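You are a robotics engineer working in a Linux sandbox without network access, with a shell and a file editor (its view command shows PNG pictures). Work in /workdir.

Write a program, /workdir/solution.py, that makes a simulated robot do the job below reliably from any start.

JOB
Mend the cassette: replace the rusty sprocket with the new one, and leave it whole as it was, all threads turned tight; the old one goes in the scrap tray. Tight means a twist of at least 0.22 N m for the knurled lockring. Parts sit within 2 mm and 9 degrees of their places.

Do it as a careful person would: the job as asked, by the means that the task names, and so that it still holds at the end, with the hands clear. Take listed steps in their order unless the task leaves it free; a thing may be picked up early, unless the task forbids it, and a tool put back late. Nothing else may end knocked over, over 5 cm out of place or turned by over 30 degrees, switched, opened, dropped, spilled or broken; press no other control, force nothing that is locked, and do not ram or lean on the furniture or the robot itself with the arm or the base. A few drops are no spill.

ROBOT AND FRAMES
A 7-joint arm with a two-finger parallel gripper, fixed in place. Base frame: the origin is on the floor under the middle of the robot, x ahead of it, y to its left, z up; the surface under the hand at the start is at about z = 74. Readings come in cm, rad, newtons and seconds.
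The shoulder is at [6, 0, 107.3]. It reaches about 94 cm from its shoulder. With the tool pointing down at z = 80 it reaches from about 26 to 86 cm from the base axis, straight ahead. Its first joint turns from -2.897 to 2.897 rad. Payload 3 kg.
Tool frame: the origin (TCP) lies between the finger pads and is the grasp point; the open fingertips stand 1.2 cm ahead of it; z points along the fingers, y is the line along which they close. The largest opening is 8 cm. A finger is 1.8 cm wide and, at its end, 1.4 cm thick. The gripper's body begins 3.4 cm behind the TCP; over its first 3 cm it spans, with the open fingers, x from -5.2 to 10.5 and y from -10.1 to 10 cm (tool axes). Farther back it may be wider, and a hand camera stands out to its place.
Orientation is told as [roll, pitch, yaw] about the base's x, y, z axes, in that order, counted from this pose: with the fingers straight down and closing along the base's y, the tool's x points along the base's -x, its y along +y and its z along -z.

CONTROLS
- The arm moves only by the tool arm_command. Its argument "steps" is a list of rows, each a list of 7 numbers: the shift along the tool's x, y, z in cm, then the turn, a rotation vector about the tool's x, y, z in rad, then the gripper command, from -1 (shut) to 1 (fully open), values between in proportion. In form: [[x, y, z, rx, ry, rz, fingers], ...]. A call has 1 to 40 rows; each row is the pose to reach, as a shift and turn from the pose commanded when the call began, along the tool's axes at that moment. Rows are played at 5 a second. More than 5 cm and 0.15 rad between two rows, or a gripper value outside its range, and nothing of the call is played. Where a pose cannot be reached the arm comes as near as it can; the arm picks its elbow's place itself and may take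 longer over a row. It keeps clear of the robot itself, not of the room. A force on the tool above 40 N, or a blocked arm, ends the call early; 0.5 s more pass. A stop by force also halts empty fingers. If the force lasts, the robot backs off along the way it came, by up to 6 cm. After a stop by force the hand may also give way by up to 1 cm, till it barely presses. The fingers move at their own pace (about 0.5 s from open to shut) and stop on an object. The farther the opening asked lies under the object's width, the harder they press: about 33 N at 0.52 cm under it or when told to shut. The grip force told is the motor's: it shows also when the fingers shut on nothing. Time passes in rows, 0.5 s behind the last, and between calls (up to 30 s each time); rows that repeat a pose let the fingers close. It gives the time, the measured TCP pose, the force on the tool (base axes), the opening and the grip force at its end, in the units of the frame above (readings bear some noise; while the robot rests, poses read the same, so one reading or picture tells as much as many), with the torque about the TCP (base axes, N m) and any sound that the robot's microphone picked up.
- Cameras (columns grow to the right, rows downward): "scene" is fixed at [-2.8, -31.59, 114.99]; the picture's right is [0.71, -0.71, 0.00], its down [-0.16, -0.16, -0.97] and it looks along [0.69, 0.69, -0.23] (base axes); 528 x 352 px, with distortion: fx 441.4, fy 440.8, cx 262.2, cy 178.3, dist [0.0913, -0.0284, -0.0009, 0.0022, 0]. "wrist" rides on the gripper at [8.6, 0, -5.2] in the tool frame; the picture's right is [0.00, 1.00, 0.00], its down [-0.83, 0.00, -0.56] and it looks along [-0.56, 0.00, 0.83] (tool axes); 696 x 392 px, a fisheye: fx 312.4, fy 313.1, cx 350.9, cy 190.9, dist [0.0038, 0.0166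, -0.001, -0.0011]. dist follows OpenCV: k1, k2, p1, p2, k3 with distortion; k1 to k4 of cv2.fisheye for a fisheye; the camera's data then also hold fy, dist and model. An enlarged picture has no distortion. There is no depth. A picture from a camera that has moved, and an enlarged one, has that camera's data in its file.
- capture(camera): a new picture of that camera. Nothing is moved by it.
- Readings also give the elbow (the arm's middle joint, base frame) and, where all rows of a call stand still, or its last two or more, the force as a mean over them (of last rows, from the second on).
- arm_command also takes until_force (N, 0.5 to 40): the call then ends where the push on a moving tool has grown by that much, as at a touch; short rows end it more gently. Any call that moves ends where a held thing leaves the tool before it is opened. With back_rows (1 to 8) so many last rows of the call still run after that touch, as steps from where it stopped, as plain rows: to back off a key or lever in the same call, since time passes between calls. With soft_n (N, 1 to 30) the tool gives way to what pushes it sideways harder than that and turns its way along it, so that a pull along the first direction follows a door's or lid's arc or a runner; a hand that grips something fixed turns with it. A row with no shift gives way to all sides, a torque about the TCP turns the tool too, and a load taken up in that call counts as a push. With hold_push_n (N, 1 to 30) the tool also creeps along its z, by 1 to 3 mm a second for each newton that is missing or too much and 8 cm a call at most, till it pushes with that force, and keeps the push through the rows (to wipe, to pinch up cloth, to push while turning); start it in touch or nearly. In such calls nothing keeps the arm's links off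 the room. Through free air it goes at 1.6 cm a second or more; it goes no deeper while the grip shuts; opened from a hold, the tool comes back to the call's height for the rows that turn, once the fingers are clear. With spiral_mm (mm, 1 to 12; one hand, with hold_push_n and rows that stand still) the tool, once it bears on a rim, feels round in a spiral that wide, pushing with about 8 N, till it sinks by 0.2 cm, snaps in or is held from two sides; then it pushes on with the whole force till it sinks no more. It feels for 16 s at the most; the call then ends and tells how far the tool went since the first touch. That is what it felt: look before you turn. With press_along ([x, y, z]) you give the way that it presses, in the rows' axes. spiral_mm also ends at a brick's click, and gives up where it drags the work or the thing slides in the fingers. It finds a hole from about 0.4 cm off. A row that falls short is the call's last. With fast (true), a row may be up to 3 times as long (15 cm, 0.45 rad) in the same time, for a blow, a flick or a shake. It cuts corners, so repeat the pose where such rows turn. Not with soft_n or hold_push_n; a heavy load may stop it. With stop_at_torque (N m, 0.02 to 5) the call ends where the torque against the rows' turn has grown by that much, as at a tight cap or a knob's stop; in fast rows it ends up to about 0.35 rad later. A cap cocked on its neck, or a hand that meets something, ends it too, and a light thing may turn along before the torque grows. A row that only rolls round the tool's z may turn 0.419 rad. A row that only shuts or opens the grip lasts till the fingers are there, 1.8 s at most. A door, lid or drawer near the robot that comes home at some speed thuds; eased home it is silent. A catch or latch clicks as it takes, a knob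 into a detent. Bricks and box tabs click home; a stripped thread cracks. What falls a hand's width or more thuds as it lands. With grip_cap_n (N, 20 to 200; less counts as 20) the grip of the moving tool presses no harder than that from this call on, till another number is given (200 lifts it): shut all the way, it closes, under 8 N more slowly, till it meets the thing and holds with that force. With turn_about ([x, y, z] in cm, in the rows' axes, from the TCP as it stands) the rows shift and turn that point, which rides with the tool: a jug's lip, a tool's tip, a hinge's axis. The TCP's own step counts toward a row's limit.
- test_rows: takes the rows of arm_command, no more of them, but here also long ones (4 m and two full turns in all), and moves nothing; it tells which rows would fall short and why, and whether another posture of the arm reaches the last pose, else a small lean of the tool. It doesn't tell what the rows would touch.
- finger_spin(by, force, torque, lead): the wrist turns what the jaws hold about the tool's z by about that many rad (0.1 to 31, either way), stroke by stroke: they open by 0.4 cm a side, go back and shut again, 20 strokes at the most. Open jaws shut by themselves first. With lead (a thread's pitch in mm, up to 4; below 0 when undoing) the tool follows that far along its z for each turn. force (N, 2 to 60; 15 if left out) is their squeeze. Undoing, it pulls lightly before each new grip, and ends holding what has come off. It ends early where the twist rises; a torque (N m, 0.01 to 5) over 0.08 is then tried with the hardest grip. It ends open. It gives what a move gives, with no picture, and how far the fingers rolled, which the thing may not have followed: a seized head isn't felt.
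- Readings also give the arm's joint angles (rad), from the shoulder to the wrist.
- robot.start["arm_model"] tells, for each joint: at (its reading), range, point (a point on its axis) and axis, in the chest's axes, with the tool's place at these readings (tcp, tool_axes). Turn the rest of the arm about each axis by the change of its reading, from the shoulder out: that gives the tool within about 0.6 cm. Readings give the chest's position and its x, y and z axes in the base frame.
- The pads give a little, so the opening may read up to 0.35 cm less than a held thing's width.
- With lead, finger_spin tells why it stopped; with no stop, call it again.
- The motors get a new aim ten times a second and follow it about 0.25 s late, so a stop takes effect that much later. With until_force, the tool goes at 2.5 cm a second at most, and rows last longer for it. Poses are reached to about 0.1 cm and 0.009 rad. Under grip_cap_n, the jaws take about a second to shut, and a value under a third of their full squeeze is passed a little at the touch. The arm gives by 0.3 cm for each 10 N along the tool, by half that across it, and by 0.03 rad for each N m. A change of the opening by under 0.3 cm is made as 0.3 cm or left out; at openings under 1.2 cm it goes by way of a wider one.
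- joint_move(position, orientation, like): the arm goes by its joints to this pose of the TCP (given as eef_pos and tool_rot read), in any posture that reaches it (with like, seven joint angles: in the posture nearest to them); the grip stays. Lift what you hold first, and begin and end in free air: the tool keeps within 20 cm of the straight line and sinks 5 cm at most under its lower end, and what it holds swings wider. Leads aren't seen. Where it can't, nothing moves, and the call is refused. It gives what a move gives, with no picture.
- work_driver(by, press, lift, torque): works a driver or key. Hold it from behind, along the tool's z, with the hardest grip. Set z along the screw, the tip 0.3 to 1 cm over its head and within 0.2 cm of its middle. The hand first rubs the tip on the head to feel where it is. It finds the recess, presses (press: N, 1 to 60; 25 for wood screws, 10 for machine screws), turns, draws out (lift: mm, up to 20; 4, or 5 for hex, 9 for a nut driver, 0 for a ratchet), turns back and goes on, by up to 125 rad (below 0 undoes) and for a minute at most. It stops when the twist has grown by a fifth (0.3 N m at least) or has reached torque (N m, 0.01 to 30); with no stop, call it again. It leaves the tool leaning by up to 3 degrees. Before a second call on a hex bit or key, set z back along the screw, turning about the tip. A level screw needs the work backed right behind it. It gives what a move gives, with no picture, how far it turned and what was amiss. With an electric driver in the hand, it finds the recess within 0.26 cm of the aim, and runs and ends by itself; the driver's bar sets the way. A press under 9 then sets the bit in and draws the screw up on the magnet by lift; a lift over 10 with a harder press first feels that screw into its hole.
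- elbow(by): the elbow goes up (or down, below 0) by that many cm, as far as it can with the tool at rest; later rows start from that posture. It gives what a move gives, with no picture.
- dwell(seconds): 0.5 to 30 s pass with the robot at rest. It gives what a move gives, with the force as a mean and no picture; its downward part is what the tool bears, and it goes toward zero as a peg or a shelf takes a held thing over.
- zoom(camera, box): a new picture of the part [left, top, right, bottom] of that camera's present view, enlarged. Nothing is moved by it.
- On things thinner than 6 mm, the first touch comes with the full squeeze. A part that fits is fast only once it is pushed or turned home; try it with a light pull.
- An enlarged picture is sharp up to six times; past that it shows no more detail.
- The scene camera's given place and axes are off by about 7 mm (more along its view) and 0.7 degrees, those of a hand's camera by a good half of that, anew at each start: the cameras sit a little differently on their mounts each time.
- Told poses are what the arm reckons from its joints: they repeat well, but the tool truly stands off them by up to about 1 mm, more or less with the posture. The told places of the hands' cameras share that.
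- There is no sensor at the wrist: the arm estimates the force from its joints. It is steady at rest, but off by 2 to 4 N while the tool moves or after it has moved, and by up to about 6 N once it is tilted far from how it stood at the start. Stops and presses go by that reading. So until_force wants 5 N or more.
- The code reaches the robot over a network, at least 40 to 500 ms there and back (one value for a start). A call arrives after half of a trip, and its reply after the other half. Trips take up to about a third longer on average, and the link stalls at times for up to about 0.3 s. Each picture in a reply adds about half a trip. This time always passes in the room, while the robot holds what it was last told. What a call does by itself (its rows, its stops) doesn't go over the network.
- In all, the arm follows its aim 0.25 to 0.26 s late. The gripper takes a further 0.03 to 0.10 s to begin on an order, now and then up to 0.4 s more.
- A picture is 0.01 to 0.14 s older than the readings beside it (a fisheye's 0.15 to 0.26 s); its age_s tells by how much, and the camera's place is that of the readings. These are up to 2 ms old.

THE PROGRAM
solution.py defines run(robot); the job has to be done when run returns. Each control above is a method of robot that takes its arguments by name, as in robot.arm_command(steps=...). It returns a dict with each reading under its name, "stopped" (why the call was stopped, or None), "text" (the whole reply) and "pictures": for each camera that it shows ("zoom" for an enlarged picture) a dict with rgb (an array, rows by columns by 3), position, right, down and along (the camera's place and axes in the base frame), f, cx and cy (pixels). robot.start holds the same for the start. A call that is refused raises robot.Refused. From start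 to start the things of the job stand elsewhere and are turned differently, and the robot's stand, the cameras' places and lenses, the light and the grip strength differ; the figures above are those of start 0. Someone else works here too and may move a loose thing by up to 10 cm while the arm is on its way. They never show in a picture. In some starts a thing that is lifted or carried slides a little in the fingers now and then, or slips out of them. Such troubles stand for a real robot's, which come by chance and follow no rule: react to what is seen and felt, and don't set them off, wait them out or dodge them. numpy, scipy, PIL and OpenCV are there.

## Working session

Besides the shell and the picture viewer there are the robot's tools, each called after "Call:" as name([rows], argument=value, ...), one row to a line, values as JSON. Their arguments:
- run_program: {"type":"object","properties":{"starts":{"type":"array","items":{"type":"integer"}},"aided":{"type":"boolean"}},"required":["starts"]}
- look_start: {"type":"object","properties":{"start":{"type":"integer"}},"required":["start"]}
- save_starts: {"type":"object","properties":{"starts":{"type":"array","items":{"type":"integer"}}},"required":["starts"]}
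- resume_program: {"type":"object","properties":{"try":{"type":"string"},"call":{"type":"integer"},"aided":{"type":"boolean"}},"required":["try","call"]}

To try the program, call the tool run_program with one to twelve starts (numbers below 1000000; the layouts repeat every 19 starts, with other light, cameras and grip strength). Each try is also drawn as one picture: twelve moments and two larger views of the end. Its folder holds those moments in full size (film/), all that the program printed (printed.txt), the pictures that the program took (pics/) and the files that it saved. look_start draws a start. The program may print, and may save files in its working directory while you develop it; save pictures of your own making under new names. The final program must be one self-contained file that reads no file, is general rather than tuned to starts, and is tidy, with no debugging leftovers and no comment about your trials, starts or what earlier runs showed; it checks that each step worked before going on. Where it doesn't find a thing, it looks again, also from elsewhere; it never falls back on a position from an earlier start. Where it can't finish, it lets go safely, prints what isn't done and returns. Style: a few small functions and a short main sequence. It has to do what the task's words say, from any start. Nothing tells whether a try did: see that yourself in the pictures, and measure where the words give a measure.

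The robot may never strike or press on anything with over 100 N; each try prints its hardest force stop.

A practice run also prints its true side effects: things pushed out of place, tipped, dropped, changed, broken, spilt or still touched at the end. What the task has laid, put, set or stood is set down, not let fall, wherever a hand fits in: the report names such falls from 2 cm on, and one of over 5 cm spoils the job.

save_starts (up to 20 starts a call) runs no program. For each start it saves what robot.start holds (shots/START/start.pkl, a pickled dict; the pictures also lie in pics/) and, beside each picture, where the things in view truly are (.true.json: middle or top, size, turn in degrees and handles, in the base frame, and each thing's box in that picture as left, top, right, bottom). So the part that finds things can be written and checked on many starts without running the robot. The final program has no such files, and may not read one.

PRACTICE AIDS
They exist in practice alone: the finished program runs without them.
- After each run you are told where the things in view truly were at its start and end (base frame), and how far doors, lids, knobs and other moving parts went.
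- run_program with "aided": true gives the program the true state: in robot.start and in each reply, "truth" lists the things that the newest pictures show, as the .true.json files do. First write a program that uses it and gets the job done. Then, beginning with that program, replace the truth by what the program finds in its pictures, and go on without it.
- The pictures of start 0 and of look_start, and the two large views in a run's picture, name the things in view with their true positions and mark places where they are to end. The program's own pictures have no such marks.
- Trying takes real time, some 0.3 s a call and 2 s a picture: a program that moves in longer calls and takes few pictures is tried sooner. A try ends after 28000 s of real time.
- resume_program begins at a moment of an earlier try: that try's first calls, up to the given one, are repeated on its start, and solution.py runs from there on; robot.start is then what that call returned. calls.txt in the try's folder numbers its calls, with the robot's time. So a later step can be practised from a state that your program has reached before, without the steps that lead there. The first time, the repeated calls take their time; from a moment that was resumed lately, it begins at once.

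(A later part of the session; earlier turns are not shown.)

```bash
cd /workdir/dev; head -c 29000 p3_job.py
```

```text
# ---------------------------------------------------------------- the job

SEEN = 0.56                   # the least score of a part that is really there
CARRY, INSPECT = 4.0, 7.0     # heights of the tool over the lockring's place
GAP = 0.25                    # between a lined-up part and the freehub's rim
TWIST = 0.4                   # N m
STATIONS = np.array([[-12, 0, CARRY], [-8, -24, CARRY], [-10, 22, CARRY], [-30, 0, CARRY]])
ANY_HEIGHT, ANY_TILT = np.linspace(-2, 2, 9), (0, 0.27, 0.54)
LEANS = np.radians([0, 5, 10, 15, 20, 25, 30, -10, -20])
ATTEMPTS = 12


class Job:
    def __init__(self, robot, parts):
        self.arm, self.parts = Arm(robot), parts
        self.hub = None           # the top of the tight lockring, turned like the axle's nut
        self.stack_yaw = None     # how the sprockets are turned on the hub
        self.grasp = None         # the held part's pose in the tool's axes
        self.bad_grips = []       # tool poses at which a grip has failed
        self.close_view = None    # the newest picture of a lying part

    def level(self, point, height):
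        return point * FLAT + UP * (self.hub.at[2] + height)

    def seat(self, part):
        return upright(self.level(self.hub.at, part.seat), self.stack_yaw if part.teeth else 0)

    def on_hub(self, pose):
        return span(pose.at - self.hub.at) < 3 and pose.at[2] > self.hub.at[2] - 5

    def holds(self, part):
        return self.grasp is not None and self.arm.holds(part.width - 2 * abs(self.grasp.at[1]))

    def go(self, goal, **options):
        if not self.arm.move(goal, **options):
            raise Retry(self.arm.state["stopped"] or "the hand did not get where it was sent")

    def over(self, pose):
        """The pose at carrying height from which the tool goes in; near the cassette, that is along the fingers."""
        if span(pose.at - self.hub.at) < 18:
            return pose.raised((self.hub.at[2] + CARRY - pose.at[2]) / pose.axis[2])
        return upright(self.level(pose.at, CARRY), pose.yaw)

    def travel(self, goal):
        """Draw back to a height that clears the cassette, cross over and go in carefully."""
        here, low = self.arm.pose, self.hub.at[2] + CARRY - 2.5
        change = goal.inv() * here
        if span(change.at) > 0.5 or change.rot.magnitude() > 0.05:
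            for end in (here, goal):
                if end.at[2] < low:
                    self.go(self.over(end))
        if goal.at[2] < low:
            self.go(goal, step=0.5, rest=2, until_force=12)
        else:
            self.go(goal, rest=2)

    def touch(self, expected, opening):
        """The height at which the fingertips, going down near the expected pose, meet something."""
        start = expected + UP * (FINGERTIP + 0.7)
        self.go(start, step=1)
        self.arm.set_jaws(opening)
        if not self.arm.lower(start + UP * -1.8, force=5, step=0.08):
            raise Retry("the fingertips met nothing")
        height = self.arm.pose.at[2] - FINGERTIP
        self.go(Pose(self.level(start.at, CARRY), start.rot), step=1)
        return height

    # -- measuring the hub

    def find_hub(self):
        arm = self.arm
        views = (View(picture) for picture in reversed(arm.robot.start["pictures"].values()))
        middle = next((m for m in map(spot_lockring, views) if m is not None), None)
        for bearing in (0.5, 0, -0.5, 1):
            if middle is None:
                self.go(upright(SHOULDER + about_z(bearing).apply([45, 0, 12]), bearing), rest=2)
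                middle = spot_lockring(arm.look())
        if middle is not None:
            self.go(upright(middle + [-8, 0, 16]), rest=2)
            middle = spot_lockring(arm.look())
        if middle is None:
            raise Retry("the lockring is not in sight")
        self.hub = upright(middle)

    def measure_hub(self, ring):
        """Look at the lockring from all round and touch it: that gives its place and the camera's."""
        self.find_hub()
        views, poses = [], []
        for *offset, yaw in ((-2, 0, 11, 0), (-5, 6, 7, 0), (0, -6, 7, 0), (0, 0, 9, 1.4),
                             (0, 0, 9, 2.8), (0, 0, 3, 2.8), (0, 0, 3, 1.4), (0, 0, 3, 0)):
            self.go(upright(self.hub.at + offset, yaw), rest=2)
            views.append(self.arm.look_at(self.hub.at, 3.5))
            poses.append(locate(views[-1], ring, self.hub, 2.5, (0, -0.5, 0.5, -1, 1)))
            self.hub.at = self.level(poses[0].at, 0)
        top = self.touch(upright(mount_from(views, poses, self.hub.at[2])[1]), opening=2.0)
        self.arm.mount, self.hub.at, misfit = mount_from(views, poses, top)
        if misfit > 0.03:
            raise Retry("the views of the lockring disagree")

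    def see_hub(self):
        """Measure the open hub again, since the vice has some play in its cleats."""
        view = self.arm.look_at(self.level(self.hub.at, RIM), 2.6)
        fits = [refine(view, FREEHUB, self.hub.turned(0.21 * k), free=(1, 1, 0, 0, 0, 1)) for k in range(-2, 3)]
        pose = max(fits, key=lambda p: p.score)
        if pose.score > 0.45:
            self.hub = pose
        return pose

    def read_splines(self, top_sprocket):
        pose = self.see_lying(top_sprocket, upright(self.level(self.hub.at, top_sprocket.seat)))
        if pose is None:
            raise Retry("the top sprocket is not in sight")
        self.stack_yaw = pose.yaw

    # -- finding parts

    def recognise(self, view, part, guess):
        """The part's pose near the guess, noting which face is up. None if nothing fits, or its twin fits better."""
        fits, best = [], replace(guess, score=0)
        twins = [other for other in self.parts if other is not part and other.teeth == part.teeth]
        for twin, flipped in product([part, *twins], (False, True)):
            look = replace(twin, flipped=flipped)
            pose = (locate(view, look, best, 0.8) if best.score > 0.65 else
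                    locate(view, look, guess, 3, ANY_HEIGHT, ANY_TILT))
            fits.append((look, pose))
            best = ranked([best, pose])[0]
        look, pose = max(fits, key=lambda fit: likeness(view, *fit))
        if look.name != part.name or pose.score < SEEN:
            return None
        part.flipped = look.flipped
        return pose

    def see_lying(self, part, guess):
        """Look closely for the part near the guess, then from right above. Gives its pose or None."""
        hand = self.hand_for(part, guess)
        above = [upright(within_reach(self.level(guess.at + about_z(yaw).apply([7, 0, 0]), INSPECT)), yaw)
                 for yaw in (0, 2.2)]
        for viewpoint in [hand.raised(6.5), *above] if hand else above:
            self.travel(viewpoint)
            self.close_view = self.arm.look_at(guess.at, part.width / 2 + 4.5)
            pose = self.recognise(self.close_view, part, guess)
            if pose:
                return pose
        return None

    def guesses(self, part):
        """Where the part was left, then whatever looks like it from one station after the other."""
        taken = [other.pose.at for other in self.parts if other is not part and not other.mounted and other.pose]
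        if part.pose:
            yield part.pose
        for least, station in product((0.48, 0.33), self.hub.at + STATIONS):
            self.travel(upright(within_reach(station)))
            view = self.arm.look()
            planes = [upright(self.level(station + [10, 0, 0], floor + part.height), self.stack_yaw or 0)
                      for floor in (VICE, RAILS, MAT, TABLE)]
            best = ranked(match(view, part, plane, 24, 0.1, taken) for plane in planes)[0]
            if best.score > least and span(best.at - SHOULDER) < REACH + 3:
                taken.append(best.at)
                yield best
        yield upright(self.level(self.hub.at, part.seat / 2))

    def find(self, part):
        for guess in self.guesses(part):
            pose = self.see_lying(part, guess)
            if pose:
                part.pose = pose
                return pose
        raise Retry(f"the {part.name} is not in sight")

    def find_tray(self):
        """Go over the scrap tray, with the fingers closing along its long side."""
        for station in self.hub.at + STATIONS[[1, 0, 2, 3]]:
            self.travel(upright(within_reach(station)))
            for _ in range(3):
                tray = spot_tray(self.arm.look(), self.hub.at)
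                if tray is None:
                    break
                place = upright(tray.at + UP * TRAY_FLOOR, wrap(tray.yaw - np.pi / 2 - 0.8, np.pi) + 0.8)
                if tray.score and span(tray.at - self.arm.pose.at) < 2:
                    return place
                self.travel(Pose(within_reach(self.level(tray.at, CARRY)), place.rot))
        raise Retry("the scrap tray is not in sight")

    def see_held(self, part):
        """Measure how the part sits in the fingers now; it has to be level, centred and face up."""
        guess = self.arm.pose * self.grasp
        pose = self.recognise(self.arm.look_at(guess.at, part.width / 2 + 1), part, guess)
        if pose and self.holds(part):
            self.grasp = self.arm.pose.inv() * pose
            if self.grasp.tilt < 0.15 and span(self.grasp.at) < 1 and not part.flipped:
                return self.grasp
        raise Retry(f"the {part.name} does not sit well in the fingers")

    # -- handling parts

    def hand_for(self, part, pose, view=None):
        """The tool's pose for taking the part across its rim; leaning, or by its wall, where room is short."""
        def cost(choice):
            grip, hand = choice
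            clutter = finger_clutter(view, part, pose, hand) if view and lying else 0
            slope = abs(hand.rot.apply([0, 1, 0])[2])
            home = hand.turned(self.stack_yaw - pose.yaw if part.teeth and lying else 0)
            failures = sum(span(hand.at - bad.at) < 1.5 and abs(wrap(hand.yaw - bad.yaw, np.pi)) < 0.5
                           for bad in self.bad_grips)
            return (abs(heading(hand) - 0.02) + 12 * grip.tilt + 3 * hand.tilt + 30 * max(0, slope - 0.04)
                    + 30 * clutter + 5 * failures + 6 * bool(grip.at[1]) + 3 * (not self.arm.can_turn_to(home)))

        lying = not self.on_hub(pose)
        grips = [part.grip(lean) for lean in LEANS] + (part.wall_grips() if lying else [])
        choices = [(grip, pose.turned(k * HALF_SPLINE) * grip) for k in range(18) for grip in grips]
        choices = [(grip, hand) for grip, hand in choices if hand.tilt < 0.7 and self.arm.can_turn_to(hand)
                   and clearance(hand, self.hub.at) > 0.7]
        return min(choices, key=cost)[1] if choices else None

    def grip(self, part, pose, hand=None):
        hand = hand or self.hand_for(part, pose, self.close_view)
        if hand is None:
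            raise Retry(f"the hand has no room at the {part.name}")
        self.bad_grips.append(hand)
        self.grasp = hand.inv() * pose
        self.arm.jaws = part.width - 2 * abs(self.grasp.at[1]) + 0.9
        self.travel(hand.raised(1.5))
        if part.flipped and not self.on_hub(pose):
            self.arm.lower(hand.raised(-0.3), force=5)
        elif not self.arm.lower(hand, force=8, step=0.3) and self.arm.pose.at[2] < hand.at[2] + 0.2:
            self.arm.settle(hand, 0.06)
        if self.arm.pose.at[2] > hand.at[2] + 0.2:
            raise Retry(f"the fingers met something beside the {part.name}")
        self.arm.set_jaws(0)
        if not self.holds(part):
            part.pose, part.mounted = pose, False
            self.release()
            raise Retry(f"the fingers missed the {part.name}")
        return self.bad_grips.pop()

    def take(self, part, face_up=False):
        """Take the part off the hub or up from where it lies."""
        if part.mounted:
            self.travel(upright(self.level(self.hub.at, INSPECT)))
            if part.teeth:
                self.see_hub()
        pose = self.seat(part) if part.mounted else self.find(part)
        if part.flipped and face_up:
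            pose = self.turn_over(part)
        hand = self.grip(part, pose)
        if part.teeth and np.linalg.norm(pose.at - self.seat(part).at) < 0.25:
            self.lift_alone(part)
        elif not part.teeth and not part.flipped and span(hand.at - self.hub.at) < 0.3:
            self.unscrew(part, hand.at)
        part.mounted = False
        if not self.draw_off():
            raise Retry(f"the {part.name} does not come off the hub")

    def lift_alone(self, part):
        """Lift the sprocket a little along the splines. If the next one clings to it, put both back."""
        hand = self.arm.pose
        for below in (other for other in self.parts if other.mounted and other.teeth == part.teeth + 1):
            self.go(hand.raised(0.6), step=0.25, rest=2, until_force=25)
            view = self.arm.look_at(self.seat(part).at, below.width / 2 + 1)
            stayed, risen = (match(view, below, self.seat(below).raised(lift), 0.2).score for lift in (0, 0.6))
            if risen > stayed:
                self.arm.lower(hand)
                raise Retry(f"the {below.name} comes along with it")

    def unscrew(self, ring, grip_point):
        for _ in range(6):
            self.arm.spin(-10)
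            if self.holds(ring):
                return
            if self.arm.jaws == 0 or self.arm.lower(upright(grip_point, self.arm.pose.yaw), force=10):
                break
        raise Retry("the lockring does not come off")

    def draw_off(self):
        """Rise slowly as long as the hand is down on the hub. True once it is clear."""
        here = self.arm.pose
        if self.on_hub(here) and here.at[2] < self.hub.at[2] + 1.8:
            return self.arm.move(Pose(self.level(here.at, 2.0), here.rot), step=0.25, until_force=25)
        return True

    def release(self):
        self.arm.set_jaws(self.arm.state["opening"] + 0.7 * (self.arm.jaws == 0))
        self.arm.move(self.arm.pose.raised(3), step=1)

    def set_down(self, part, place):
        """Lower the held part till it bears on the surface at this place, and let go."""
        hand = place + (UP * part.height - place.rot.apply(self.grasp.at))
        self.travel(hand.raised(1 + part.width / 2 * np.sin(self.grasp.tilt)))
        if not self.arm.lower(hand.raised(-0.8), force=5):
            raise Retry(f"nothing bears the {part.name}")
        part.pose = upright(place.at + UP * part.height, (hand * self.grasp).yaw)
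        self.release()

    def turn_over(self, part):
        """On the bare table, stand the part on its edge and drag it till it tips over. Gives its new pose."""
        self.take(part)
        self.set_down(part, self.bare_table())
        pose = self.find(part)
        if not part.flipped:
            return pose
        pose = upright(pose.at, np.pi / 2 + wrap(pose.yaw - np.pi / 2, HALF_SPLINE))
        hand = self.grip(part, pose, pose * part.grip(-0.82))
        on_edge = Pose(pose.at, pose.rot * about_y(-1.39)) * self.grasp.inv()
        for lifted in (hand, on_edge):
            self.go(lifted + UP * (part.width / 2 + 0.8), step=1)
        self.arm.lower(on_edge + UP * (part.width / 2 - 1.5), force=5)
        self.arm.drag(pose.rot.apply([-1.7, 0, 0]))
        part.pose = pose * upright(np.array([-3, 0, 0]))
        self.release()
        return self.find(part)

    def bare_table(self):
        station = self.hub.at + STATIONS[3]
        for side in (0, 15, -15):
            self.travel(upright(station + [0, side, 0], np.pi / 2))
            place = spot_bare_table(self.arm.look(), self.level(self.arm.pose.at, TABLE))
            if place is not None:
                return upright(place, np.pi / 2)
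        raise Retry("there is no free place on the table")

    def free_spot(self, part, near, radius, yaws):
        """Look at the mat from over a point. Gives the free place there that is nearest to the robot, or None."""
        self.travel(upright(self.level(near, CARRY), yaws[0]))
        view = self.arm.look()
        for yaw in yaws:
            places = spot_free_mat(view, part, yaw, self.hub.at)
            places = places[span(places - near) < radius]
            for place in places[np.argsort(span(places - SHOULDER))]:
                if clearance(upright(place + UP * FINGERTIP, yaw), self.hub.at) > 2:
                    return upright(place, yaw)
        return None

    def park(self, part):
        for station in self.hub.at + STATIONS:
            place = self.free_spot(part, within_reach(station), 20, (0, np.pi / 2))
            place = place and self.free_spot(part, place.at, 3, (place.yaw,))
            if place:
                return self.set_down(part, place)
        return self.set_down(part, self.bare_table())

    def empty_hand(self, part):
        """After a mishap: lay the part down if it is still held, else note where it went and draw back."""
        if self.holds(part) and not part.mounted and self.draw_off():
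            return self.park(part)
        here = self.arm.pose
        if self.arm.jaws == 0 and not (part.mounted and self.holds(part)):
            height = part.seat / 2 if self.on_hub(here) else MAT + part.height
            part.pose, part.mounted = upright(self.level(here.at, height), (here * self.grasp).yaw), False
        return self.release()

    def withdraw(self):
        """Let go of anything still held, once it bears on something, and raise the hand."""
        if self.arm.jaws == 0 and self.arm.state["opening"] > 0.3:
            self.arm.lower(self.arm.pose + UP * -25, force=8, step=0.5)
        self.release()
        self.arm.move(self.arm.pose + UP * 5)

    # -- the steps

    def lay_aside(self, part):
        self.take(part)
        self.park(part)

    def in_tray(self, part):
        guess = self.find_tray() + UP * part.height
        return self.recognise(self.arm.look_at(guess.at, 7), part, guess) is not None

    def scrap(self, part):
        if part.mounted or not self.in_tray(part):
            self.take(part)
            self.set_down(part, self.find_tray())
            if not self.in_tray(part):
                raise Retry(f"the {part.name} is not in the tray")

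    def hand_over_hub(self, part):
        """The tool's pose that holds the part just over the rim, as near to its old turn as the wrist allows."""
        yaw = self.stack_yaw if part.teeth else (self.arm.pose * self.grasp).yaw
        goal = upright(self.level(self.hub.at, RIM + GAP + part.height), yaw)
        hands = [goal.turned(2 * HALF_SPLINE * k) * self.grasp.inv() for k in (0, 1, -1, 2, -2)]
        return next(filter(self.arm.can_turn_to, hands), hands[0])

    def line_up(self, part):
        self.travel(upright(self.level(self.hub.at, INSPECT), self.hand_over_hub(part).yaw))
        self.see_hub()
        self.see_held(part)
        self.go(self.hand_over_hub(part), step=1, rest=2)
        self.see_held(part)
        hand = self.hand_over_hub(part)
        self.arm.settle(hand, 0.035)
        return hand

    def slide_on(self, part):
        self.take(part, face_up=True)
        hand = self.line_up(part)
        seated = hand + UP * (part.seat - part.height - RIM - GAP)
        for radius in (0, 0.08, 0.12, 0.16):
            if radius:
                self.arm.wiggle(radius, 0.04)
            self.arm.lower(Pose(self.arm.pose.at * FLAT + UP * (seated.at[2] - 0.4), hand.rot))
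            if not self.holds(part):
                raise Retry(f"the {part.name} has left the fingers")
            if self.arm.pose.at[2] < seated.at[2] + 0.2:
                return self.press_home(part, hand.yaw)
        raise Retry(f"the {part.name} does not slide on")

    def press_home(self, part, yaw):
        self.arm.set_jaws(part.width + 0.5)
        part.pose = self.seat(part)
        if abs(self.touch(upright(part.pose.at, yaw), opening=4.1) - part.pose.at[2]) > 0.15:
            raise Retry(f"the {part.name} is not in its seat")
        part.mounted = True

    def screw_on(self, ring):
        self.take(ring, face_up=True)
        if not self.arm.lower(self.line_up(ring) + UP * -1.0) or not self.holds(ring):
            raise Retry("the lockring does not meet its thread")
        ring.mounted = True
        if not any("torque" in self.arm.spin(30, torque=TWIST) for _ in range(4)):
            raise Retry("the lockring does not get tight")
        if abs(self.touch(upright(self.hub.at, self.arm.pose.yaw), opening=2.0) - self.hub.at[2]) > 0.15:
            raise Retry("the lockring is not down in its seat")

    def attempt(self, step, part):
        """Do the step, afresh after each mishap. True if it got done."""
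        for attempt in range(ATTEMPTS + 1):
            try:
                if attempt:
                    self.empty_hand(part)
                if attempt < ATTEMPTS:
                    step(part)
                    return True
            except (Retry, self.arm.robot.Refused) as mishap:
                print(f"{step.__name__}, {part.name}: {mishap}")
        return False


def run(robot):
    ring, stack = lockring(), [sprocket(teeth) for teeth in range(11, 16)]
    rusty, new = sprocket(16, "rusty sprocket", rusty=True), sprocket(16, "new sprocket")
    new.mounted = False
    job = Job(robot, [ring, *stack, rusty, new])
    steps = [(job.measure_hub, ring), (job.lay_aside, ring), (job.read_splines, stack[0]),
             *[(job.lay_aside, part) for part in stack], (job.scrap, rusty),
             *[(job.slide_on, part) for part in [new, *reversed(stack)]], (job.screw_on, ring), (job.scrap, rusty)]
    while steps and job.attempt(*steps[0]):
        steps.pop(0)
    job.withdraw()
    for step, part in steps:
        print(f"Not done: {step.__name__}, {part.name}")
```

```bash
cd /workdir/dev; cat p9_log.py; echo ------; cat r2.py r4.py r5.py r3.py; echo -----; cat tools.py; cat lg.sh; cat ed.py
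```

```text
# ======== development logging
import time as _time
def _f(v):
    if isinstance(v, Pose): return f'<{np.round(v.at,2).tolist()} y{np.degrees(v.yaw):.1f} t{np.degrees(v.tilt):.1f} s{v.score:.2f}>'
    if isinstance(v, Part): return v.name
    if isinstance(v, (np.ndarray, float)): return str(np.round(v, 5 if np.size(v) == 6 else 3).tolist())
    if isinstance(v, (tuple, list)): return '(' + ', '.join(map(_f, v)) + ')'
    if isinstance(v, (str, int, bool, np.bool_)) or v is None: return str(v)
    return getattr(v, '__name__', '.')
_D = [0]; _N = [0, 0.0]
def _p(s): print(f'{_N[0]:4d} {_N[1]:6.1f} ' + ' ' * _D[0] + s)
def _trace(f, enter):
    def g(*a, **k):
        if enter: _p(f'{f.__name__} ' + ' '.join(_f(x) for x in a[1:]))
        _D[0] += 1
        try: r = f(*a, **k)
        except Retry as e:
            if not hasattr(e, 'told'): e.told = 1; _p(f'!! {type(e).__name__} in {f.__name__}: {e}')
            raise
        finally: _D[0] -= 1
        if r is not None and f.__name__ != 'see_lying': _p(f'{f.__name__} -> {_f(r)}')
        return r
    g.__name__ = f.__name__
    return g
for _n, _v in list(vars(Job).items()):
    if callable(_v) and not isinstance(_v, staticmethod) and _n not in ('__init__', 'free_spot', 'level', 'go', 'travel', 'seat', 'guesses', 'hand_for', 'hand_over_hub', 'attempt', 'draw_off', 'release', 'take', 'find', 'line_up', 'press_home', 'on_hub', 'holds', 'over'):
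        setattr(Job, _n, _trace(_v, _n not in ('see_held', 'see_hub', 'touch', 'recognise')))
for _n in ('mount_from', 'spot_lockring', 'spot_tray', ):
    if _n in globals(): globals()[_n] = _trace(globals()[_n], False)
_m = match
def match(view, part, around, radius, *a):
    r = _m(view, part, around, radius, *a)
    if radius > 10 or radius < 0.3: _p('match -> ' + _f(r))
    return r
_l = locate
def locate(view, part, *a):
    r = _l(view, part, *a); _p(f'locate -> {_f(r)} {part.name[:3]} {"flipped" * part.flipped} like {likeness(view, part, r):.2f}')
    return r
class _Rob:
    def __init__(s, r): s.r = r; s.start = r.start; s.Refused = r.Refused; s.seen = {}
    def __getattr__(s, n):
        def call(**k):
            o = getattr(s.r, n)(**k); _N[0] += 1; _N[1] = o.get('time_s', _N[1])
            if 'eef_pos' in o and n not in ('capture', 'zoom'):
                extra = [l.split('; the commanded')[0] for l in o['text'].split('\n') if not l.startswith(('chest', 'elbow', 'joint', 'time', 'eef', 'tool_rot', 'wrist', 'torque', 'opening', 'gripper', 'mean'))]
                _p(f"   . {n if n != 'arm_command' else len(k['steps'])} {({a: b for a, b in k.items() if a not in ('steps', 'grip_cap_n', 'press_along')}) or ''} {o['eef_pos']} {o['tool_rot']} F{o['wrist_force']} Tz{o['torque'][2]} op{o['opening']} g{o['gripper_force']} {' | '.join(extra)}")
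            for t in o.get('truth', []) if n in ('capture', 'zoom') else []:
                key = (t.get('centre'), t.get('yaw'), t.get('tilt')); old = s.seen.get(t['name'])
                if 'centre' in t and 'board' not in t['name'] and (old is None or abs(np.subtract(key[0], old[0])).max() > .15 or abs((key[1] or 0) - (old[1] or 0)) > 1.5 or abs((key[2] or 0) - (old[2] or 0)) > 1.5): s.seen[t['name']] = key; _p(f"   # {t['name']} {key}")
            return o
        return call
_run = run
def run(robot):
    import sys, traceback
    out, sys.stdout = sys.stdout, open('log.txt', 'w', buffering=1)
    try: _run(_Rob(robot))
    except BaseException: traceback.print_exc(file=sys.stdout); print('CRASH', traceback.format_exc()[-300:], file=out)
    finally: sys.stdout.close(); sys.stdout = out
    print(''.join(l[:150].rstrip() + '\n' for l in open('log.txt') if not l[:4].strip().isdigit())[:500], _N)
------


def setup(robot, mount, hub, lying):
    robot.start = {**robot.start, **robot.dwell(seconds=0.5), **robot.capture(camera="wrist"), "arm_model": {"range": [[-2.897, 2.897]] * 7}}
    ring, stack = lockring(), [sprocket(teeth) for teeth in range(11, 16)]
    rusty, new = sprocket(16, "rusty sprocket", True), sprocket(16, "new sprocket")
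    new.mounted = False
    job = Job(robot, [ring, *stack, rusty, new])
    job.arm.mount = np.array(mount); job.hub = upright(np.array(hub)); job.stack_yaw = -1.566
    for p, xy in zip(job.parts, lying):
        p.pose = upright(np.array([*xy, hub[2] + MAT + p.height]), -1.745 * (p.teeth > 0)); p.mounted = False
    return job


WORD = {0: 'lockring', 11: 'eleven', 12: 'twelve', 13: 'thirteen', 14: 'fourteen', 15: 'fifteen', 16: 'new'}
def truth(robot, job, part):
    t = [t for t in robot.capture(camera='scene')['truth'] if WORD[part.teeth] in t['name']]
    return t and ((np.array(t[0]['centre']) - job.hub.at).round(1).tolist(), t[0]['tilt'])


def drop(robot, job, part, at, vel, height=CARRY):
    at, vel = job.hub.at + [*at, height], np.array([*vel, 0.0])
    job.travel(upright(at - 3 * vel, 0.17))
    into = (job.arm.pose.rot * FINGERS_DOWN).inv()
    rows = [[*into.apply(vel * min(i, 4)), 0, 0, 0, -1 if i < 2 else 1] for i in range(1, 7)]
    job.arm.state = robot.arm_command(steps=rows); job.arm.set_jaws(0)
    t = truth(robot, job, part)
    job.empty_hand(part); n = _N[0]
    ok = job.attempt(job.take, part)
    if ok:
        try: job.travel(upright(job.hub.at + STATIONS[0]))
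        except Retry as e: ok = False; print(e)
    print('DROP', part.teeth, (at - job.hub.at).round(1).tolist(), vel[:2].tolist(), '->', t, ok, _N[0] - n, 'then', truth(robot, job, part))
    return ok

MOUNT=[-0.0363, -0.26738, 0.15611, -0.00334, 0.00168, -0.0025]
HUB=[64.538, 31.428, 91.75]
LYING=[(51.3,18.0),(51.8,25.0),(52,32.4),(52.1,40.2)]
DROPS=[(3,(0.1,0.1),(0,0),7),(3,(-7,-4),(0,0),4),(3,(-5,12),(0,0),4),(3,(-6,0),(-2.5,0),4),(2,(-6,0),(2.5,0),6),(2,(0,-9),(0,0),4),(7,(6,-17),(0,0),2),(7,(2,-8),(0,0),4),(1,(-12,-3),(0,0),4),(1,(-3,-2),(2,1),6),(0,(0,0),(0,0),3),(0,(-9,-8),(0,0),4),(0,(-3,0),(0,0),4)]


ATTEMPTS = 7
def truth(robot, job, part):
    t = [t for t in robot.capture(camera='scene').get('truth', []) if WORD[part.teeth] in t['name'] and 'centre' in t]
    return t and ((np.array(t[0]['centre']) - job.hub.at).round(1).tolist(), t[0]['tilt'])


def drop(robot, job, part, at, vel, height=CARRY):
    def get(part):
        job.take(part, True); job.travel(upright(job.hub.at + STATIONS[0] + UP * 3, job.arm.pose.yaw)); job.see_held(part)
    if not job.holds(part) and not job.attempt(get, part):
        _p(f'RES {part.teeth} not taken'); return False
    at, vel = job.hub.at + [*at, height], np.array([*vel, 0.0])
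    job.travel(upright(at - 3 * vel, 0.17))
    into = (job.arm.pose.rot * FINGERS_DOWN).inv()
    rows = [[*into.apply(vel * min(i, 4)), 0, 0, 0, -1 if i < 2 else 1] for i in range(1, 7)]
    job.arm.state = robot.arm_command(steps=rows); job.arm.set_jaws(0)
    t = truth(robot, job, part)
    _p(f'RES DROP {part.teeth} {(at - job.hub.at).round(1).tolist()} -> {t}')
    job.empty_hand(part); n = _N[0]; t0 = _time.time()
    ok = job.attempt(get, part)
    _p(f'RES   {ok} calls {_N[0] - n} {_time.time() - t0:.0f}s then {truth(robot, job, part)}')
    return ok


def run(robot):
    job = setup(robot, MOUNT, HUB, LYING)
    last = None; lost = []
    for i, at, vel, h in DROPS:
        part = job.parts[i]
        if part in lost: continue
        if last is not None and last is not part and job.holds(last): job.park(last)
        if not drop(robot, job, part, at, vel, h): lost.append(part)
        last = part
-----
import sys, re, json, glob, pickle, time
exec(open('/workdir/dev/p1_vision.py').read())
def pic(run, n):
    f = glob.glob(f'/workdir/runs/{run}/pics/{n:03d}_*.png')[-1]; c = json.load(open(f[:-3] + 'json'))
    c = {k: np.array(v) if isinstance(v, list) else v for k, v in c.items()}; c['rgb'] = cv2.imread(f)[..., ::-1].copy(); return c
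def mount(run):
    l = [x for x in open(f'/workdir/runs/{run}/log.txt') if 'mount_from' in x][-1]
    return [np.array(v) for v in eval(l.split('->')[1])]
def sh(p): return f'{p.at.round(3)} yaw {np.degrees(p.yaw):.1f} tilt {np.degrees(p.tilt):.1f} sc {p.score:.2f}'
def draw(v, outline, pose, im=None, col=(0, 255, 255)):
    im = v.cam['rgb'][..., ::-1].copy() if im is None else im
    for p in v.project(pose.at + pose.rot.apply(outline.points)): cv2.circle(im, tuple(p.round().astype(int)), 1, col, -1)
    return im
def sheet(ims, cols, sz=600, name='/workdir/v1.png'):
    out = []
    for m in ims:
        k = sz / max(m.shape[:2]); m = cv2.resize(m, None, fx=k, fy=k, interpolation=cv2.INTER_AREA); out.append(m[:sz, :sz])
    h = max(m.shape[0] for m in out); out = [np.pad(m, ((0, h - m.shape[0]), (0, sz - m.shape[1]), (0, 0))) for m in out]
    while len(out) % cols: out.append(out[0] * 0)
    cv2.imwrite(name, np.vstack([np.hstack(out[i:i + cols]) for i in range(0, len(out), cols)]))
def L(p): return pickle.load(open(f'/workdir/runs/{p}.pkl', 'rb'))
def shot(run, call):
    """picture of call number (as in calls.txt)"""
    L_ = [(int(l.split()[0]), l.split()[3]) for l in open(f'/workdir/runs/{run}/calls.txt') if l[0].isdigit() and l.split()[3] in ('zoom', 'capture')]
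    P_ = sorted(int(f.split('/')[-1].split('_')[0]) for f in glob.glob(f'/workdir/runs/{run}/pics/*.png'))
    return pic(run, P_[[c for c, _ in L_].index(call) - len(L_)])
M29 = np.array([0.44012, 0.05305, 0.31559, -0.00022, 0.00084, 0.00292]); H29 = np.array([74.6, 31.406, 91.75])
#!/bin/bash
sed 's/stops so far: [0-9]*, the hardest at [0-9]* N *|* *//' /workdir/runs/$1/log.txt | grep -v "  \. [0-9]*  \[.*g[0-9.]* $" | grep -v "locate ->.*s0\.[0-4]" | sed 's/stopped in row \([0-9]*\): the force on the tool changed by as much as was asked/TOUCH\1/; s/-tooth sprocket/T/; s/until_force/uf/; s/ sprocket//; s/\[-\?0\.0\(0[0-9]\)\?, -\?0\.0\(0[0-9]\)\?, /[/' | cut -c1-${2:-190}
class F:
    def __init__(s,n): s.n='/workdir/dev/'+n; s.s=open(s.n).read()
    def rep(s,a,b):
        assert s.s.count(a)==1,(a,s.s.count(a)); s.s=s.s.replace(a,b); open(s.n,'w').write(s.s)
    def cut(s,a,b,t):
        i=s.s.index(a); j=s.s.index(b,i) if b else len(s.s); s.s=s.s[:i]+t+s.s[j:]; open(s.n,'w').write(s.s)
V,A,J,G=F('p1_vision.py'),F('p2_arm.py'),F('p3_job.py'),F('p9_log.py')
```

```bash
cd /workdir/dev; ./lg.sh 028_start5 170 | grep -n -E "RES|!!" | head -60
```

```text
28:  16  299.6 RES DROP 13 [0.1, 0.1, 7.0] -> ([0.9, 0.2, -1.0], 28)
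44:  30  330.8 RES   True calls 11 33s then ([-11.8, 0.1, 6.0], 0)
47:  34  337.8 RES DROP 13 [-7.0, -4.0, 4.0] -> ([-6.7, -4.0, -15.7], 15)
63:  52  375.7 RES   True calls 15 25s then ([-12.0, 0.1, 6.0], 5)
66:  56  383.0 RES DROP 13 [-5.0, 12.0, 4.0] -> ([-4.9, 12.4, -15.5], 16)
78:  67  422.1  !! Retry in grip: the fingers met something beside the 13T
89:  73  434.0  !! Retry in grip: the fingers met something beside the 13T
100:  81  453.9  !! Retry in grip: the fingers met something beside the 13T
111:  89  473.2  !! Retry in grip: the fingers met something beside the 13T
122:  99  502.3  !! Retry in grip: the fingers met something beside the 13T
133: 107  522.4  !! Retry in grip: the fingers met something beside the 13T
144: 115  542.8  !! Retry in grip: the fingers met something beside the 13T
147: 118  545.6 RES   False calls 59 126s then ([-4.9, 12.4, -15.5], 16)
164: 134  582.3 RES DROP 12 [-6.0, 0.0, 6.0] -> ([-9.2, -0.3, -16.2], 0)
184: 154  642.2  !! Retry in see_held: the 12T does not sit well in the fingers
208: 176  687.0 RES   True calls 39 108s then ([-11.9, 0.1, 5.8], 1)
211: 180  694.4 RES DROP 12 [0.0, -9.0, 4.0] -> ([-0.0, -8.7, -15.7], 15)
227: 194  728.5 RES   True calls 11 29s then ([-11.9, -0.0, 5.8], 0)
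259: 220  794.5 RES DROP 16 [6.0, -17.0, 2.0] -> ([6.1, -17.0, -15.3], 0)
279: 233  825.7 RES   True calls 10 28s then ([-11.9, 0.1, 5.8], 1)
282: 237  833.9 RES DROP 16 [2.0, -8.0, 4.0] -> ([2.1, -7.8, -15.2], 21)
303: 252  894.8  !! Retry in see_held: the new does not sit well in the fingers
331: 275  950.2 RES   True calls 35 111s then ([-11.9, 0.1, 6.0], 1)
355: 301 1010.1 RES DROP 11 [-12.0, -3.0, 4.0] -> ([-11.9, -3.0, -15.8], 8)
365: 309 1034.8  !! Retry in grip: the fingers met something beside the 11T
382: 323 1060.1 RES   True calls 19 38s then ([-11.9, -0.0, 5.8], 1)
385: 327 1067.5 RES DROP 11 [-3.0, -2.0, 6.0] -> ([-5.8, -3.5, -15.3], 25)
683: 716 2857.3 RES   False calls 386 2167s then ([-5.8, -3.5, -15.3], 25)
698: 732 2895.3 RES DROP 0 [3.0] -> ([0.1, -0.0, -0.2], 0)
720: 754 3141.2 RES   True calls 19 435s then ([-11.9, -0.1, 5.7], 0)
723: 758 3150.5 RES DROP 0 [-9.0, -8.0, 4.0] -> ([-8.9, -7.9, -15.8], 0)
738: 771 3173.7 RES   True calls 10 18s then ([-12.0, 0.1, 5.8], 1)
742: 775 3180.6 RES DROP 0 [-3.0, 0.0, 4.0] -> ([-7.3, 0.5, -15.8], 180)
761: 794 3233.5   !! Retry in grip: the fingers met something beside the lockring
777: 806 3269.1   !! Retry in grip: the fingers met something beside the lockring
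795: 814 3285.8   !! Retry in grip: the fingers met something beside the lockring
812: 822 3302.6   !! Retry in grip: the fingers met something beside the lockring
829: 830 3318.8   !! Retry in grip: the fingers met something beside the lockring
846: 838 3335.2   !! Retry in grip: the fingers met something beside the lockring
864: 846 3351.7   !! Retry in grip: the fingers met something beside the lockring
867: 849 3354.5 RES   False calls 71 182s then ([-7.3, 0.5, -15.8], 180)
```

```bash
cd /workdir/dev; ./lg.sh 028_start5 200 | sed -n '66,147p' | cut -c1-200
```

```text
  56  383.0 RES DROP 13 [-5.0, 12.0, 4.0] -> ([-4.9, 12.4, -15.5], 16)
  56  383.0 empty_hand 13T
  58  385.8 see_lying 13T <[59.55, 43.39, 75.88] y-70.1 t0.0 s0.00>
  60  394.6     . 28 {'uf': 12} [59.55, 43.43, 83.23] [-0.874] F[0.4, -0.6, 0.1] Tz0.2 op0.79 g0.1 
  61  394.6   locate -> <[59.55, 43.66, 76.44] y-71.3 t16.6 s0.50> 13-  like 0.90
  61  394.6   locate -> <[59.54, 43.71, 76.39] y-71.6 t15.4 s0.50> 13- flipped like 0.48
  64  408.7   locate -> <[59.56, 43.7, 76.38] y-71.2 t16.5 s0.92> 13-  like 0.94
  64  408.7   locate -> <[59.57, 43.73, 76.1] y-71.6 t12.3 s0.92> 13- flipped like 0.72
  64  408.7  recognise -> <[59.56, 43.7, 76.38] y-71.2 t16.5 s0.92>
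  64  408.7 grip 13T <[59.56, 43.7, 76.38] y-71.2 t16.5 s0.92>
  66  420.2     . 37 {'uf': 12} [59.45, 43.23, 78.7] [0.18, 0.143, -0.901] F[-1.1, -1.7, -0.4] Tz0.23 op6.37 g0.1 
  67  422.1     . 6 {'uf': 8} [59.55, 43.38, 77.5] [0.172, 0.139, -0.902] F[-2.4, -3.9, 5.8] Tz0.2 op6.41 g1.5 
  67  422.1  !! Retry in grip: the fingers met something beside the 13T
get, 13T: the fingers met something beside the 13-tooth
  67  422.1 empty_hand 13T
  69  424.6 see_lying 13T <[59.56, 43.7, 76.38] y-71.2 t16.5 s0.92>
  70  427.4     . 10 {'uf': 12} [59.17, 42.1, 83.54] [0.18, 0.135, -0.901] F[0.3, -1.2, -1.0] Tz0.01 op6.37 g0.1 
  71  427.4   locate -> <[59.53, 43.66, 76.42] y-71.3 t16.5 s0.88> 13-  like 0.91
  71  427.4   locate -> <[59.53, 43.66, 76.42] y-71.3 t16.6 s0.88> 13- flipped like 0.66
  71  427.4  recognise -> <[59.53, 43.66, 76.42] y-71.3 t16.5 s0.88>
  71  427.4 grip 13T <[59.53, 43.66, 76.42] y-71.3 t16.5 s0.88>
  72  431.7     . 12 {'uf': 12} [59.38, 43.11, 78.74] [0.18, 0.142, -0.901] F[0.0, -1.3, -1.0] Tz0.31 op6.37 g0.1 
  73  434.0     . 6 {'uf': 8} [59.56, 43.28, 77.47] [0.169, 0.14, -0.911] F[0.8, -1.9, 0.1] Tz0.17 op6.37 g0.1 TOUCH6
  73  434.0  !! Retry in grip: the fingers met something beside the 13T
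get, 13T: the fingers met something beside the 13-tooth
  73  434.0 empty_hand 13T
  75  436.8 see_lying 13T <[59.53, 43.66, 76.42] y-71.3 t16.5 s0.88>
  78  447.9     . 32 {'uf': 12} [56.16, 42.41, 83.07] [0.309, -0.441, -0.354] F[-0.2, -2.3, -0.7] Tz0.46 op6.37 g0.1 
  79  447.9   locate -> <[59.56, 43.65, 76.42] y-71.3 t16.5 s0.98> 13-  like 0.96
  79  447.9   locate -> <[59.54, 43.65, 76.43] y-71.3 t16.5 s0.98> 13- flipped like 0.64
  79  447.9  recognise -> <[59.56, 43.65, 76.42] y-71.3 t16.5 s0.98>
  79  447.9 grip 13T <[59.56, 43.65, 76.42] y-71.3 t16.5 s0.98>
  80  452.3     . 13 {'uf': 12} [58.68, 43.15, 78.7] [0.309, -0.441, -0.354] F[0.0, -2.8, -1.7] Tz0.34 op6.37 g0.0 
  81  453.9     . 5 {'uf': 8} [59.12, 43.33, 78.1] [0.311, -0.442, -0.356] F[-1.3, -2.5, 1.3] Tz0.35 op6.41 g0.0 TOUCH4
  81  453.9  !! Retry in grip: the fingers met something beside the 13T
get, 13T: the fingers met something beside the 13-tooth
  81  453.9 empty_hand 13T
  83  456.6 see_lying 13T <[59.56, 43.65, 76.42] y-71.3 t16.5 s0.98>
  86  467.0     . 27 {'uf': 12} [59.22, 42.01, 83.56] [0.181, 0.136, -0.899] F[-0.5, -0.9, -0.5] Tz0.35 op6.37 g0.0 
  87  467.0   locate -> <[59.54, 43.66, 76.42] y-71.3 t16.6 s0.89> 13-  like 0.91
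  87  467.0   locate -> <[59.54, 43.66, 76.42] y-71.3 t16.6 s0.89> 13- flipped like 0.68
  87  467.0  recognise -> <[59.54, 43.66, 76.42] y-71.3 t16.6 s0.89>
  87  467.0 grip 13T <[59.54, 43.66, 76.42] y-71.3 t16.6 s0.89>
  88  471.2     . 12 {'uf': 12} [59.4, 43.11, 78.73] [0.178, 0.143, -0.906] F[-1.0, -1.3, -0.2] Tz0.17 op6.37 g0.0 
  89  473.2     . 6 {'uf': 8} [59.53, 43.4, 77.5] [0.171, 0.143, -0.908] F[-2.3, -4.2, 4.0] Tz0.17 op6.41 g1.3 
  89  473.2  !! Retry in grip: the fingers met something beside the 13T
get, 13T: the fingers met something beside the 13-tooth
  89  473.2 empty_hand 13T
  91  475.7 see_lying 13T <[59.54, 43.66, 76.42] y-71.3 t16.6 s0.89>
  94  487.1     . 32 {'uf': 12} [56.17, 42.29, 83.05] [0.309, -0.447, -0.353] F[-0.3, -2.7, -2.3] Tz0.57 op6.37 g0.1 
  95  487.1   locate -> <[59.55, 43.67, 76.43] y-71.3 t16.5 s0.98> 13-  like 0.96
  95  487.1   locate -> <[59.53, 43.67, 76.44] y-71.3 t16.5 s0.98> 13- flipped like 0.65
  95  487.1  recognise -> <[59.55, 43.67, 76.43] y-71.3 t16.5 s0.98>
  95  487.1 grip 13T <[59.55, 43.67, 76.43] y-71.3 t16.5 s0.98>
  98  500.6     . 38 {'uf': 12} [59.5, 43.14, 78.68] [0.176, 0.141, -0.906] F[-0.1, -1.7, -1.4] Tz0.36 op6.37 g0.1 
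  99  502.3     . 5 {'uf': 8} [59.59, 43.43, 77.5] [0.173, 0.141, -0.906] F[-2.0, -3.2, 2.7] Tz0.08 op6.37 g0.3 
  99  502.3  !! Retry in grip: the fingers met something beside the 13T
get, 13T: the fingers met something beside the 13-tooth
  99  502.3 empty_hand 13T
 101  505.1 see_lying 13T <[59.55, 43.67, 76.43] y-71.3 t16.5 s0.98>
 104  516.3     . 32 {'uf': 12} [56.13, 42.42, 83.03] [0.312, -0.442, -0.351] F[0.5, -2.3, -1.8] Tz0.5 op6.37 g0.1 
 105  516.3   locate -> <[59.56, 43.66, 76.44] y-71.3 t16.5 s0.98> 13-  like 0.96
 105  516.3   locate -> <[59.54, 43.66, 76.45] y-71.3 t16.4 s0.98> 13- flipped like 0.64
 105  516.3  recognise -> <[59.56, 43.66, 76.44] y-71.3 t16.5 s0.98>
 105  516.3 grip 13T <[59.56, 43.66, 76.44] y-71.3 t16.5 s0.98>
 106  520.7     . 13 {'uf': 12} [58.71, 43.17, 78.69] [0.312, -0.442, -0.351] F[-0.2, -1.1, -0.4] Tz0.36 op6.37 g0.0 
 107  522.4     . 5 {'uf': 8} [59.09, 43.34, 78.12] [0.311, -0.44, -0.36] F[-1.8, -3.0, 2.9] Tz0.33 op6.37 g0.6 TOUCH5
 107  522.4  !! Retry in grip: the fingers met something beside the 13T
get, 13T: the fingers met something beside the 13-tooth
 107  522.4 empty_hand 13T
 109  525.2 see_lying 13T <[59.56, 43.66, 76.44] y-71.3 t16.5 s0.98>
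 110  527.5     . 8 {'uf': 12} [56.3, 42.4, 83.07] [0.313, -0.442, -0.359] F[-0.1, -1.8, -1.5] Tz0.28 op6.37 g0.0 
 111  527.5   locate -> <[59.56, 43.68, 76.43] y-71.3 t16.5 s0.98> 13-  like 0.97
 111  527.5   locate -> <[59.54, 43.68, 76.45] y-71.3 t16.4 s0.98> 13- flipped like 0.63
 111  527.5  recognise -> <[59.56, 43.68, 76.43] y-71.3 t16.5 s0.98>
 111  527.5 grip 13T <[59.56, 43.68, 76.43] y-71.3 t16.5 s0.98>
 114  540.8     . 38 {'uf': 12} [59.52, 43.04, 78.76] [0.178, 0.134, -0.9] F[-0.2, -0.5, -1.4] Tz0.09 op6.37 g0.0 
 115  542.8     . 6 {'uf': 8} [59.59, 43.42, 77.49] [0.173, 0.141, -0.902] F[-1.5, -2.6, 3.3] Tz0.2 op6.41 g0.1 
 115  542.8  !! Retry in grip: the fingers met something beside the 13T
get, 13T: the fingers met something beside the 13-tooth
 115  542.8 empty_hand 13T
 118  545.6 RES   False calls 59 126s then ([-4.9, 12.4, -15.5], 16)
```

```bash
cd /workdir/dev; ./lg.sh 028_start5 200 | sed -n '742,830p' | cut -c1-200
```

```text
 775 3180.6 RES DROP 0 [-3.0, 0.0, 4.0] -> ([-7.3, 0.5, -15.8], 180)
 775 3180.6 empty_hand lockring
 777 3183.7 see_lying lockring <[61.57, 31.38, 91.75] y9.9 t0.0 s0.00>
 785 3204.1 match -> <[56.04, 31.8, 78.15] y-89.7 t0.0 s0.77>
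 785 3204.1 match -> <[56.44, 31.8, 77.35] y-89.7 t0.0 s0.85>
 785 3204.1 match -> <[56.94, 31.8, 76.55] y-89.7 t0.0 s0.87>
 785 3204.1 match -> <[57.74, 31.9, 75.15] y-89.7 t0.0 s0.87>
 785 3204.1 see_lying lockring <[57.74, 31.9, 75.15] y-89.7 t0.0 s0.87>
 787 3207.0   locate -> <[57.24, 31.89, 76.19] y-89.8 t3.9 s0.67> loc  like 0.76
 787 3207.0   locate -> <[57.22, 31.89, 76.14] y-89.7 t2.0 s0.83> loc flipped like 0.87
 787 3207.0  recognise -> <[57.22, 31.89, 76.14] y-89.7 t2.0 s0.83>
 787 3207.0 turn_over lockring
 787 3207.0  see_lying lockring <[57.22, 31.89, 76.14] y-89.7 t2.0 s0.83>
 789 3216.0      . 29 {'uf': 12} [55.18, 32.17, 83.18] [0.002, -0.314, -0.169] F[-0.3, -2.0, -0.8] Tz0.5 op0.79 g0.0 
 790 3216.0    locate -> <[57.21, 31.88, 76.11] y-89.7 t0.2 s0.71> loc flipped like 0.79
 790 3216.0   recognise -> <[57.21, 31.88, 76.11] y-89.7 t0.2 s0.71>
 790 3216.0  grip lockring <[57.21, 31.88, 76.11] y-89.7 t0.2 s0.71>
 793 3229.8      . 40 {'uf': 12} [56.52, 31.71, 78.3] [-0.002, -0.345, 0.174] F[1.4, -0.1, -0.8] Tz0.42 op4.86 g0.0 
 794 3233.5      . 19 {'uf': 5} [56.89, 31.91, 77.37] [-0.004, -0.346, 0.181] F[-0.6, -1.0, 0.2] Tz0.36 op4.86 g0.0 TOUCH15
 794 3233.5   !! Retry in grip: the fingers met something beside the lockring
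get, lockring: the fingers met something beside the lockring
 794 3233.5 empty_hand lockring
 796 3236.3 see_lying lockring <[57.21, 31.88, 76.11] y-89.7 t0.2 s0.71>
 799 3247.2     . 31 {'uf': 12} [54.64, 33.34, 82.8] [-0.007, -0.437, -0.517] F[0.6, -1.6, -0.8] Tz0.49 op4.86 g0.1 
 800 3247.2   locate -> <[57.25, 31.86, 76.06] y-89.7 t0.2 s0.57> loc flipped like 0.72
 800 3247.2  recognise -> <[57.25, 31.86, 76.06] y-89.7 t0.2 s0.57>
 800 3247.2 turn_over lockring
 800 3247.2  see_lying lockring <[57.25, 31.86, 76.06] y-89.7 t0.2 s0.57>
 803 3260.5      . 30 {'uf': 12} [54.91, 31.44, 82.97] [0.003, -0.346, 0.176] F[1.8, -1.6, -2.5] Tz0.39 op4.86 g0.1 
 804 3260.5    locate -> <[57.19, 31.89, 76.12] y-89.7 t0.4 s0.56> loc  like 0.66
 804 3260.5    locate -> <[57.21, 31.88, 76.1] y-89.7 t0.4 s0.74> loc flipped like 0.81
 804 3260.5   recognise -> <[57.21, 31.88, 76.1] y-89.7 t0.4 s0.74>
 804 3260.5  grip lockring <[57.21, 31.88, 76.1] y-89.7 t0.4 s0.74>
 805 3265.4      . 12 {'uf': 12} [56.58, 31.8, 78.27] [-0.004, -0.35, 0.178] F[0.9, -1.8, -1.4] Tz0.35 op4.86 g0.1 
 806 3269.1      . 18 {'uf': 5} [56.89, 31.9, 77.38] [-0.005, -0.356, 0.183] F[-1.1, -0.9, 0.5] Tz0.29 op4.82 g0.1 TOUCH14
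 806 3269.1   !! Retry in grip: the fingers met something beside the lockring
get, lockring: the fingers met something beside the lockring
 806 3269.1 empty_hand lockring
 808 3271.7 see_lying lockring <[57.21, 31.88, 76.1] y-89.7 t0.4 s0.74>
 809 3274.1     . 8 {'uf': 12} [54.9, 31.57, 82.94] [-0.004, -0.356, 0.183] F[1.0, -0.1, -1.1] Tz0.41 op4.86 g0.0 
 810 3274.1     # eleven tooth ([58.5, 27.5, 76.4], -152.0, 23)
 810 3274.1   locate -> <[57.2, 31.9, 76.1] y-89.7 t0.5 s0.53> loc  like 0.66
 810 3274.1   locate -> <[57.23, 31.9, 76.08] y-89.7 t0.6 s0.76> loc flipped like 0.82
 810 3274.1  recognise -> <[57.23, 31.9, 76.08] y-89.7 t0.6 s0.76>
 810 3274.1 turn_over lockring
 810 3274.1  see_lying lockring <[57.23, 31.9, 76.08] y-89.7 t0.6 s0.76>
 811 3277.2      . 3 {'uf': 12} [54.84, 31.37, 82.96] [0.011, -0.358, 0.178] F[1.2, -1.0, -1.8] Tz0.44 op4.86 g0.1 
 812 3277.2    locate -> <[57.19, 31.9, 76.1] y-89.7 t0.5 s0.54> loc  like 0.65
 812 3277.2    locate -> <[57.21, 31.9, 76.08] y-89.7 t0.5 s0.75> loc flipped like 0.82
 812 3277.2   recognise -> <[57.21, 31.9, 76.08] y-89.7 t0.5 s0.75>
 812 3277.2  grip lockring <[57.21, 31.9, 76.08] y-89.7 t0.5 s0.75>
 813 3282.4      . 13 {'uf': 12} [56.56, 31.79, 78.24] [-0.003, -0.355, 0.181] F[0.6, -0.6, -0.8] Tz0.56 op4.86 g0.1 
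 814 3285.8      . 18 {'uf': 5} [56.94, 31.83, 77.41] [-0.002, -0.361, 0.175] F[1.1, -2.0, -0.8] Tz0.35 op4.86 g0.0 TOUCH14
 814 3285.8   !! Retry in grip: the fingers met something beside the lockring
get, lockring: the fingers met something beside the lockring
 814 3285.8 empty_hand lockring
 816 3288.3 see_lying lockring <[57.21, 31.9, 76.08] y-89.7 t0.5 s0.75>
 817 3290.9     . 9 {'uf': 12} [54.9, 31.48, 83.01] [0.0, -0.359, 0.183] F[1.7, -1.9, -1.9] Tz0.4 op4.86 g0.0 
 818 3290.9   locate -> <[57.19, 31.89, 76.1] y-89.7 t0.6 s0.54> loc  like 0.67
 818 3290.9   locate -> <[57.22, 31.89, 76.07] y-89.7 t0.4 s0.76> loc flipped like 0.82
 818 3290.9  recognise -> <[57.22, 31.89, 76.07] y-89.7 t0.4 s0.76>
 818 3290.9 turn_over lockring
 818 3290.9  see_lying lockring <[57.22, 31.89, 76.07] y-89.7 t0.4 s0.76>
 819 3294.0      . 3 {'uf': 12} [54.91, 31.48, 82.9] [0.0, -0.36, 0.175] F[1.7, -2.0, -1.6] Tz0.5 op4.86 g0.0 
 820 3294.0    locate -> <[57.21, 31.9, 76.13] y-89.7 t0.3 s0.53> loc  like 0.65
 820 3294.0    locate -> <[57.25, 31.91, 76.1] y-89.7 t0.5 s0.73> loc flipped like 0.80
 820 3294.0   recognise -> <[57.25, 31.91, 76.1] y-89.7 t0.5 s0.73>
 820 3294.0  grip lockring <[57.25, 31.91, 76.1] y-89.7 t0.5 s0.73>
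 821 3298.9      . 12 {'uf': 12} [56.51, 31.76, 78.37] [0.004, -0.354, 0.18] F[-0.2, -2.4, -1.3] Tz0.46 op4.86 g0.1 
 822 3302.6      . 20 {'uf': 5} [56.92, 31.92, 77.41] [0.004, -0.356, 0.18] F[2.1, -1.6, -0.4] Tz0.48 op4.86 g0.1 TOUCH15
 822 3302.6   !! Retry in grip: the fingers met something beside the lockring
get, lockring: the fingers met something beside the lockring
 822 3302.6 empty_hand lockring
 824 3305.1 see_lying lockring <[57.25, 31.91, 76.1] y-89.7 t0.5 s0.73>
 825 3307.5     . 8 {'uf': 12} [54.95, 31.5, 83.03] [-0.004, -0.36, 0.182] F[0.4, -1.1, -2.4] Tz0.37 op4.86 g0.1 
 826 3307.5   locate -> <[57.22, 31.89, 76.13] y-89.7 t0.4 s0.54> loc  like 0.66
 826 3307.5   locate -> <[57.25, 31.89, 76.1] y-89.7 t0.6 s0.75> loc flipped like 0.82
 826 3307.5  recognise -> <[57.25, 31.89, 76.1] y-89.7 t0.6 s0.75>
 826 3307.5 turn_over lockring
 826 3307.5  see_lying lockring <[57.25, 31.89, 76.1] y-89.7 t0.6 s0.75>
 827 3310.6      . 3 {'uf': 12} [54.94, 31.5, 82.9] [0.005, -0.354, 0.178] F[0.3, -0.8, -2.6] Tz0.33 op4.86 g0.1 
 828 3310.6    locate -> <[57.19, 31.9, 76.12] y-89.7 t0.4 s0.53> loc  like 0.64
 828 3310.6    locate -> <[57.24, 31.9, 76.08] y-89.7 t0.5 s0.75> loc flipped like 0.81
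 828 3310.6   recognise -> <[57.24, 31.9, 76.08] y-89.7 t0.5 s0.75>
 828 3310.6  grip lockring <[57.24, 31.9, 76.08] y-89.7 t0.5 s0.75>
 829 3315.6      . 12 {'uf': 12} [56.55, 31.8, 78.32] [-0.003, -0.359, 0.175] F[0.3, -1.4, -2.8] Tz0.47 op4.86 g0.1 
 830 3318.8      . 19 {'uf': 5} [56.95, 31.85, 77.42] [-0.003, -0.36, 0.183] F[1.2, -1.6, -0.9] Tz0.51 op4.86 g0.1 TOUCH12
 830 3318.8   !! Retry in grip: the fingers met something beside the lockring
get, lockring: the fingers met something beside the lockring
```

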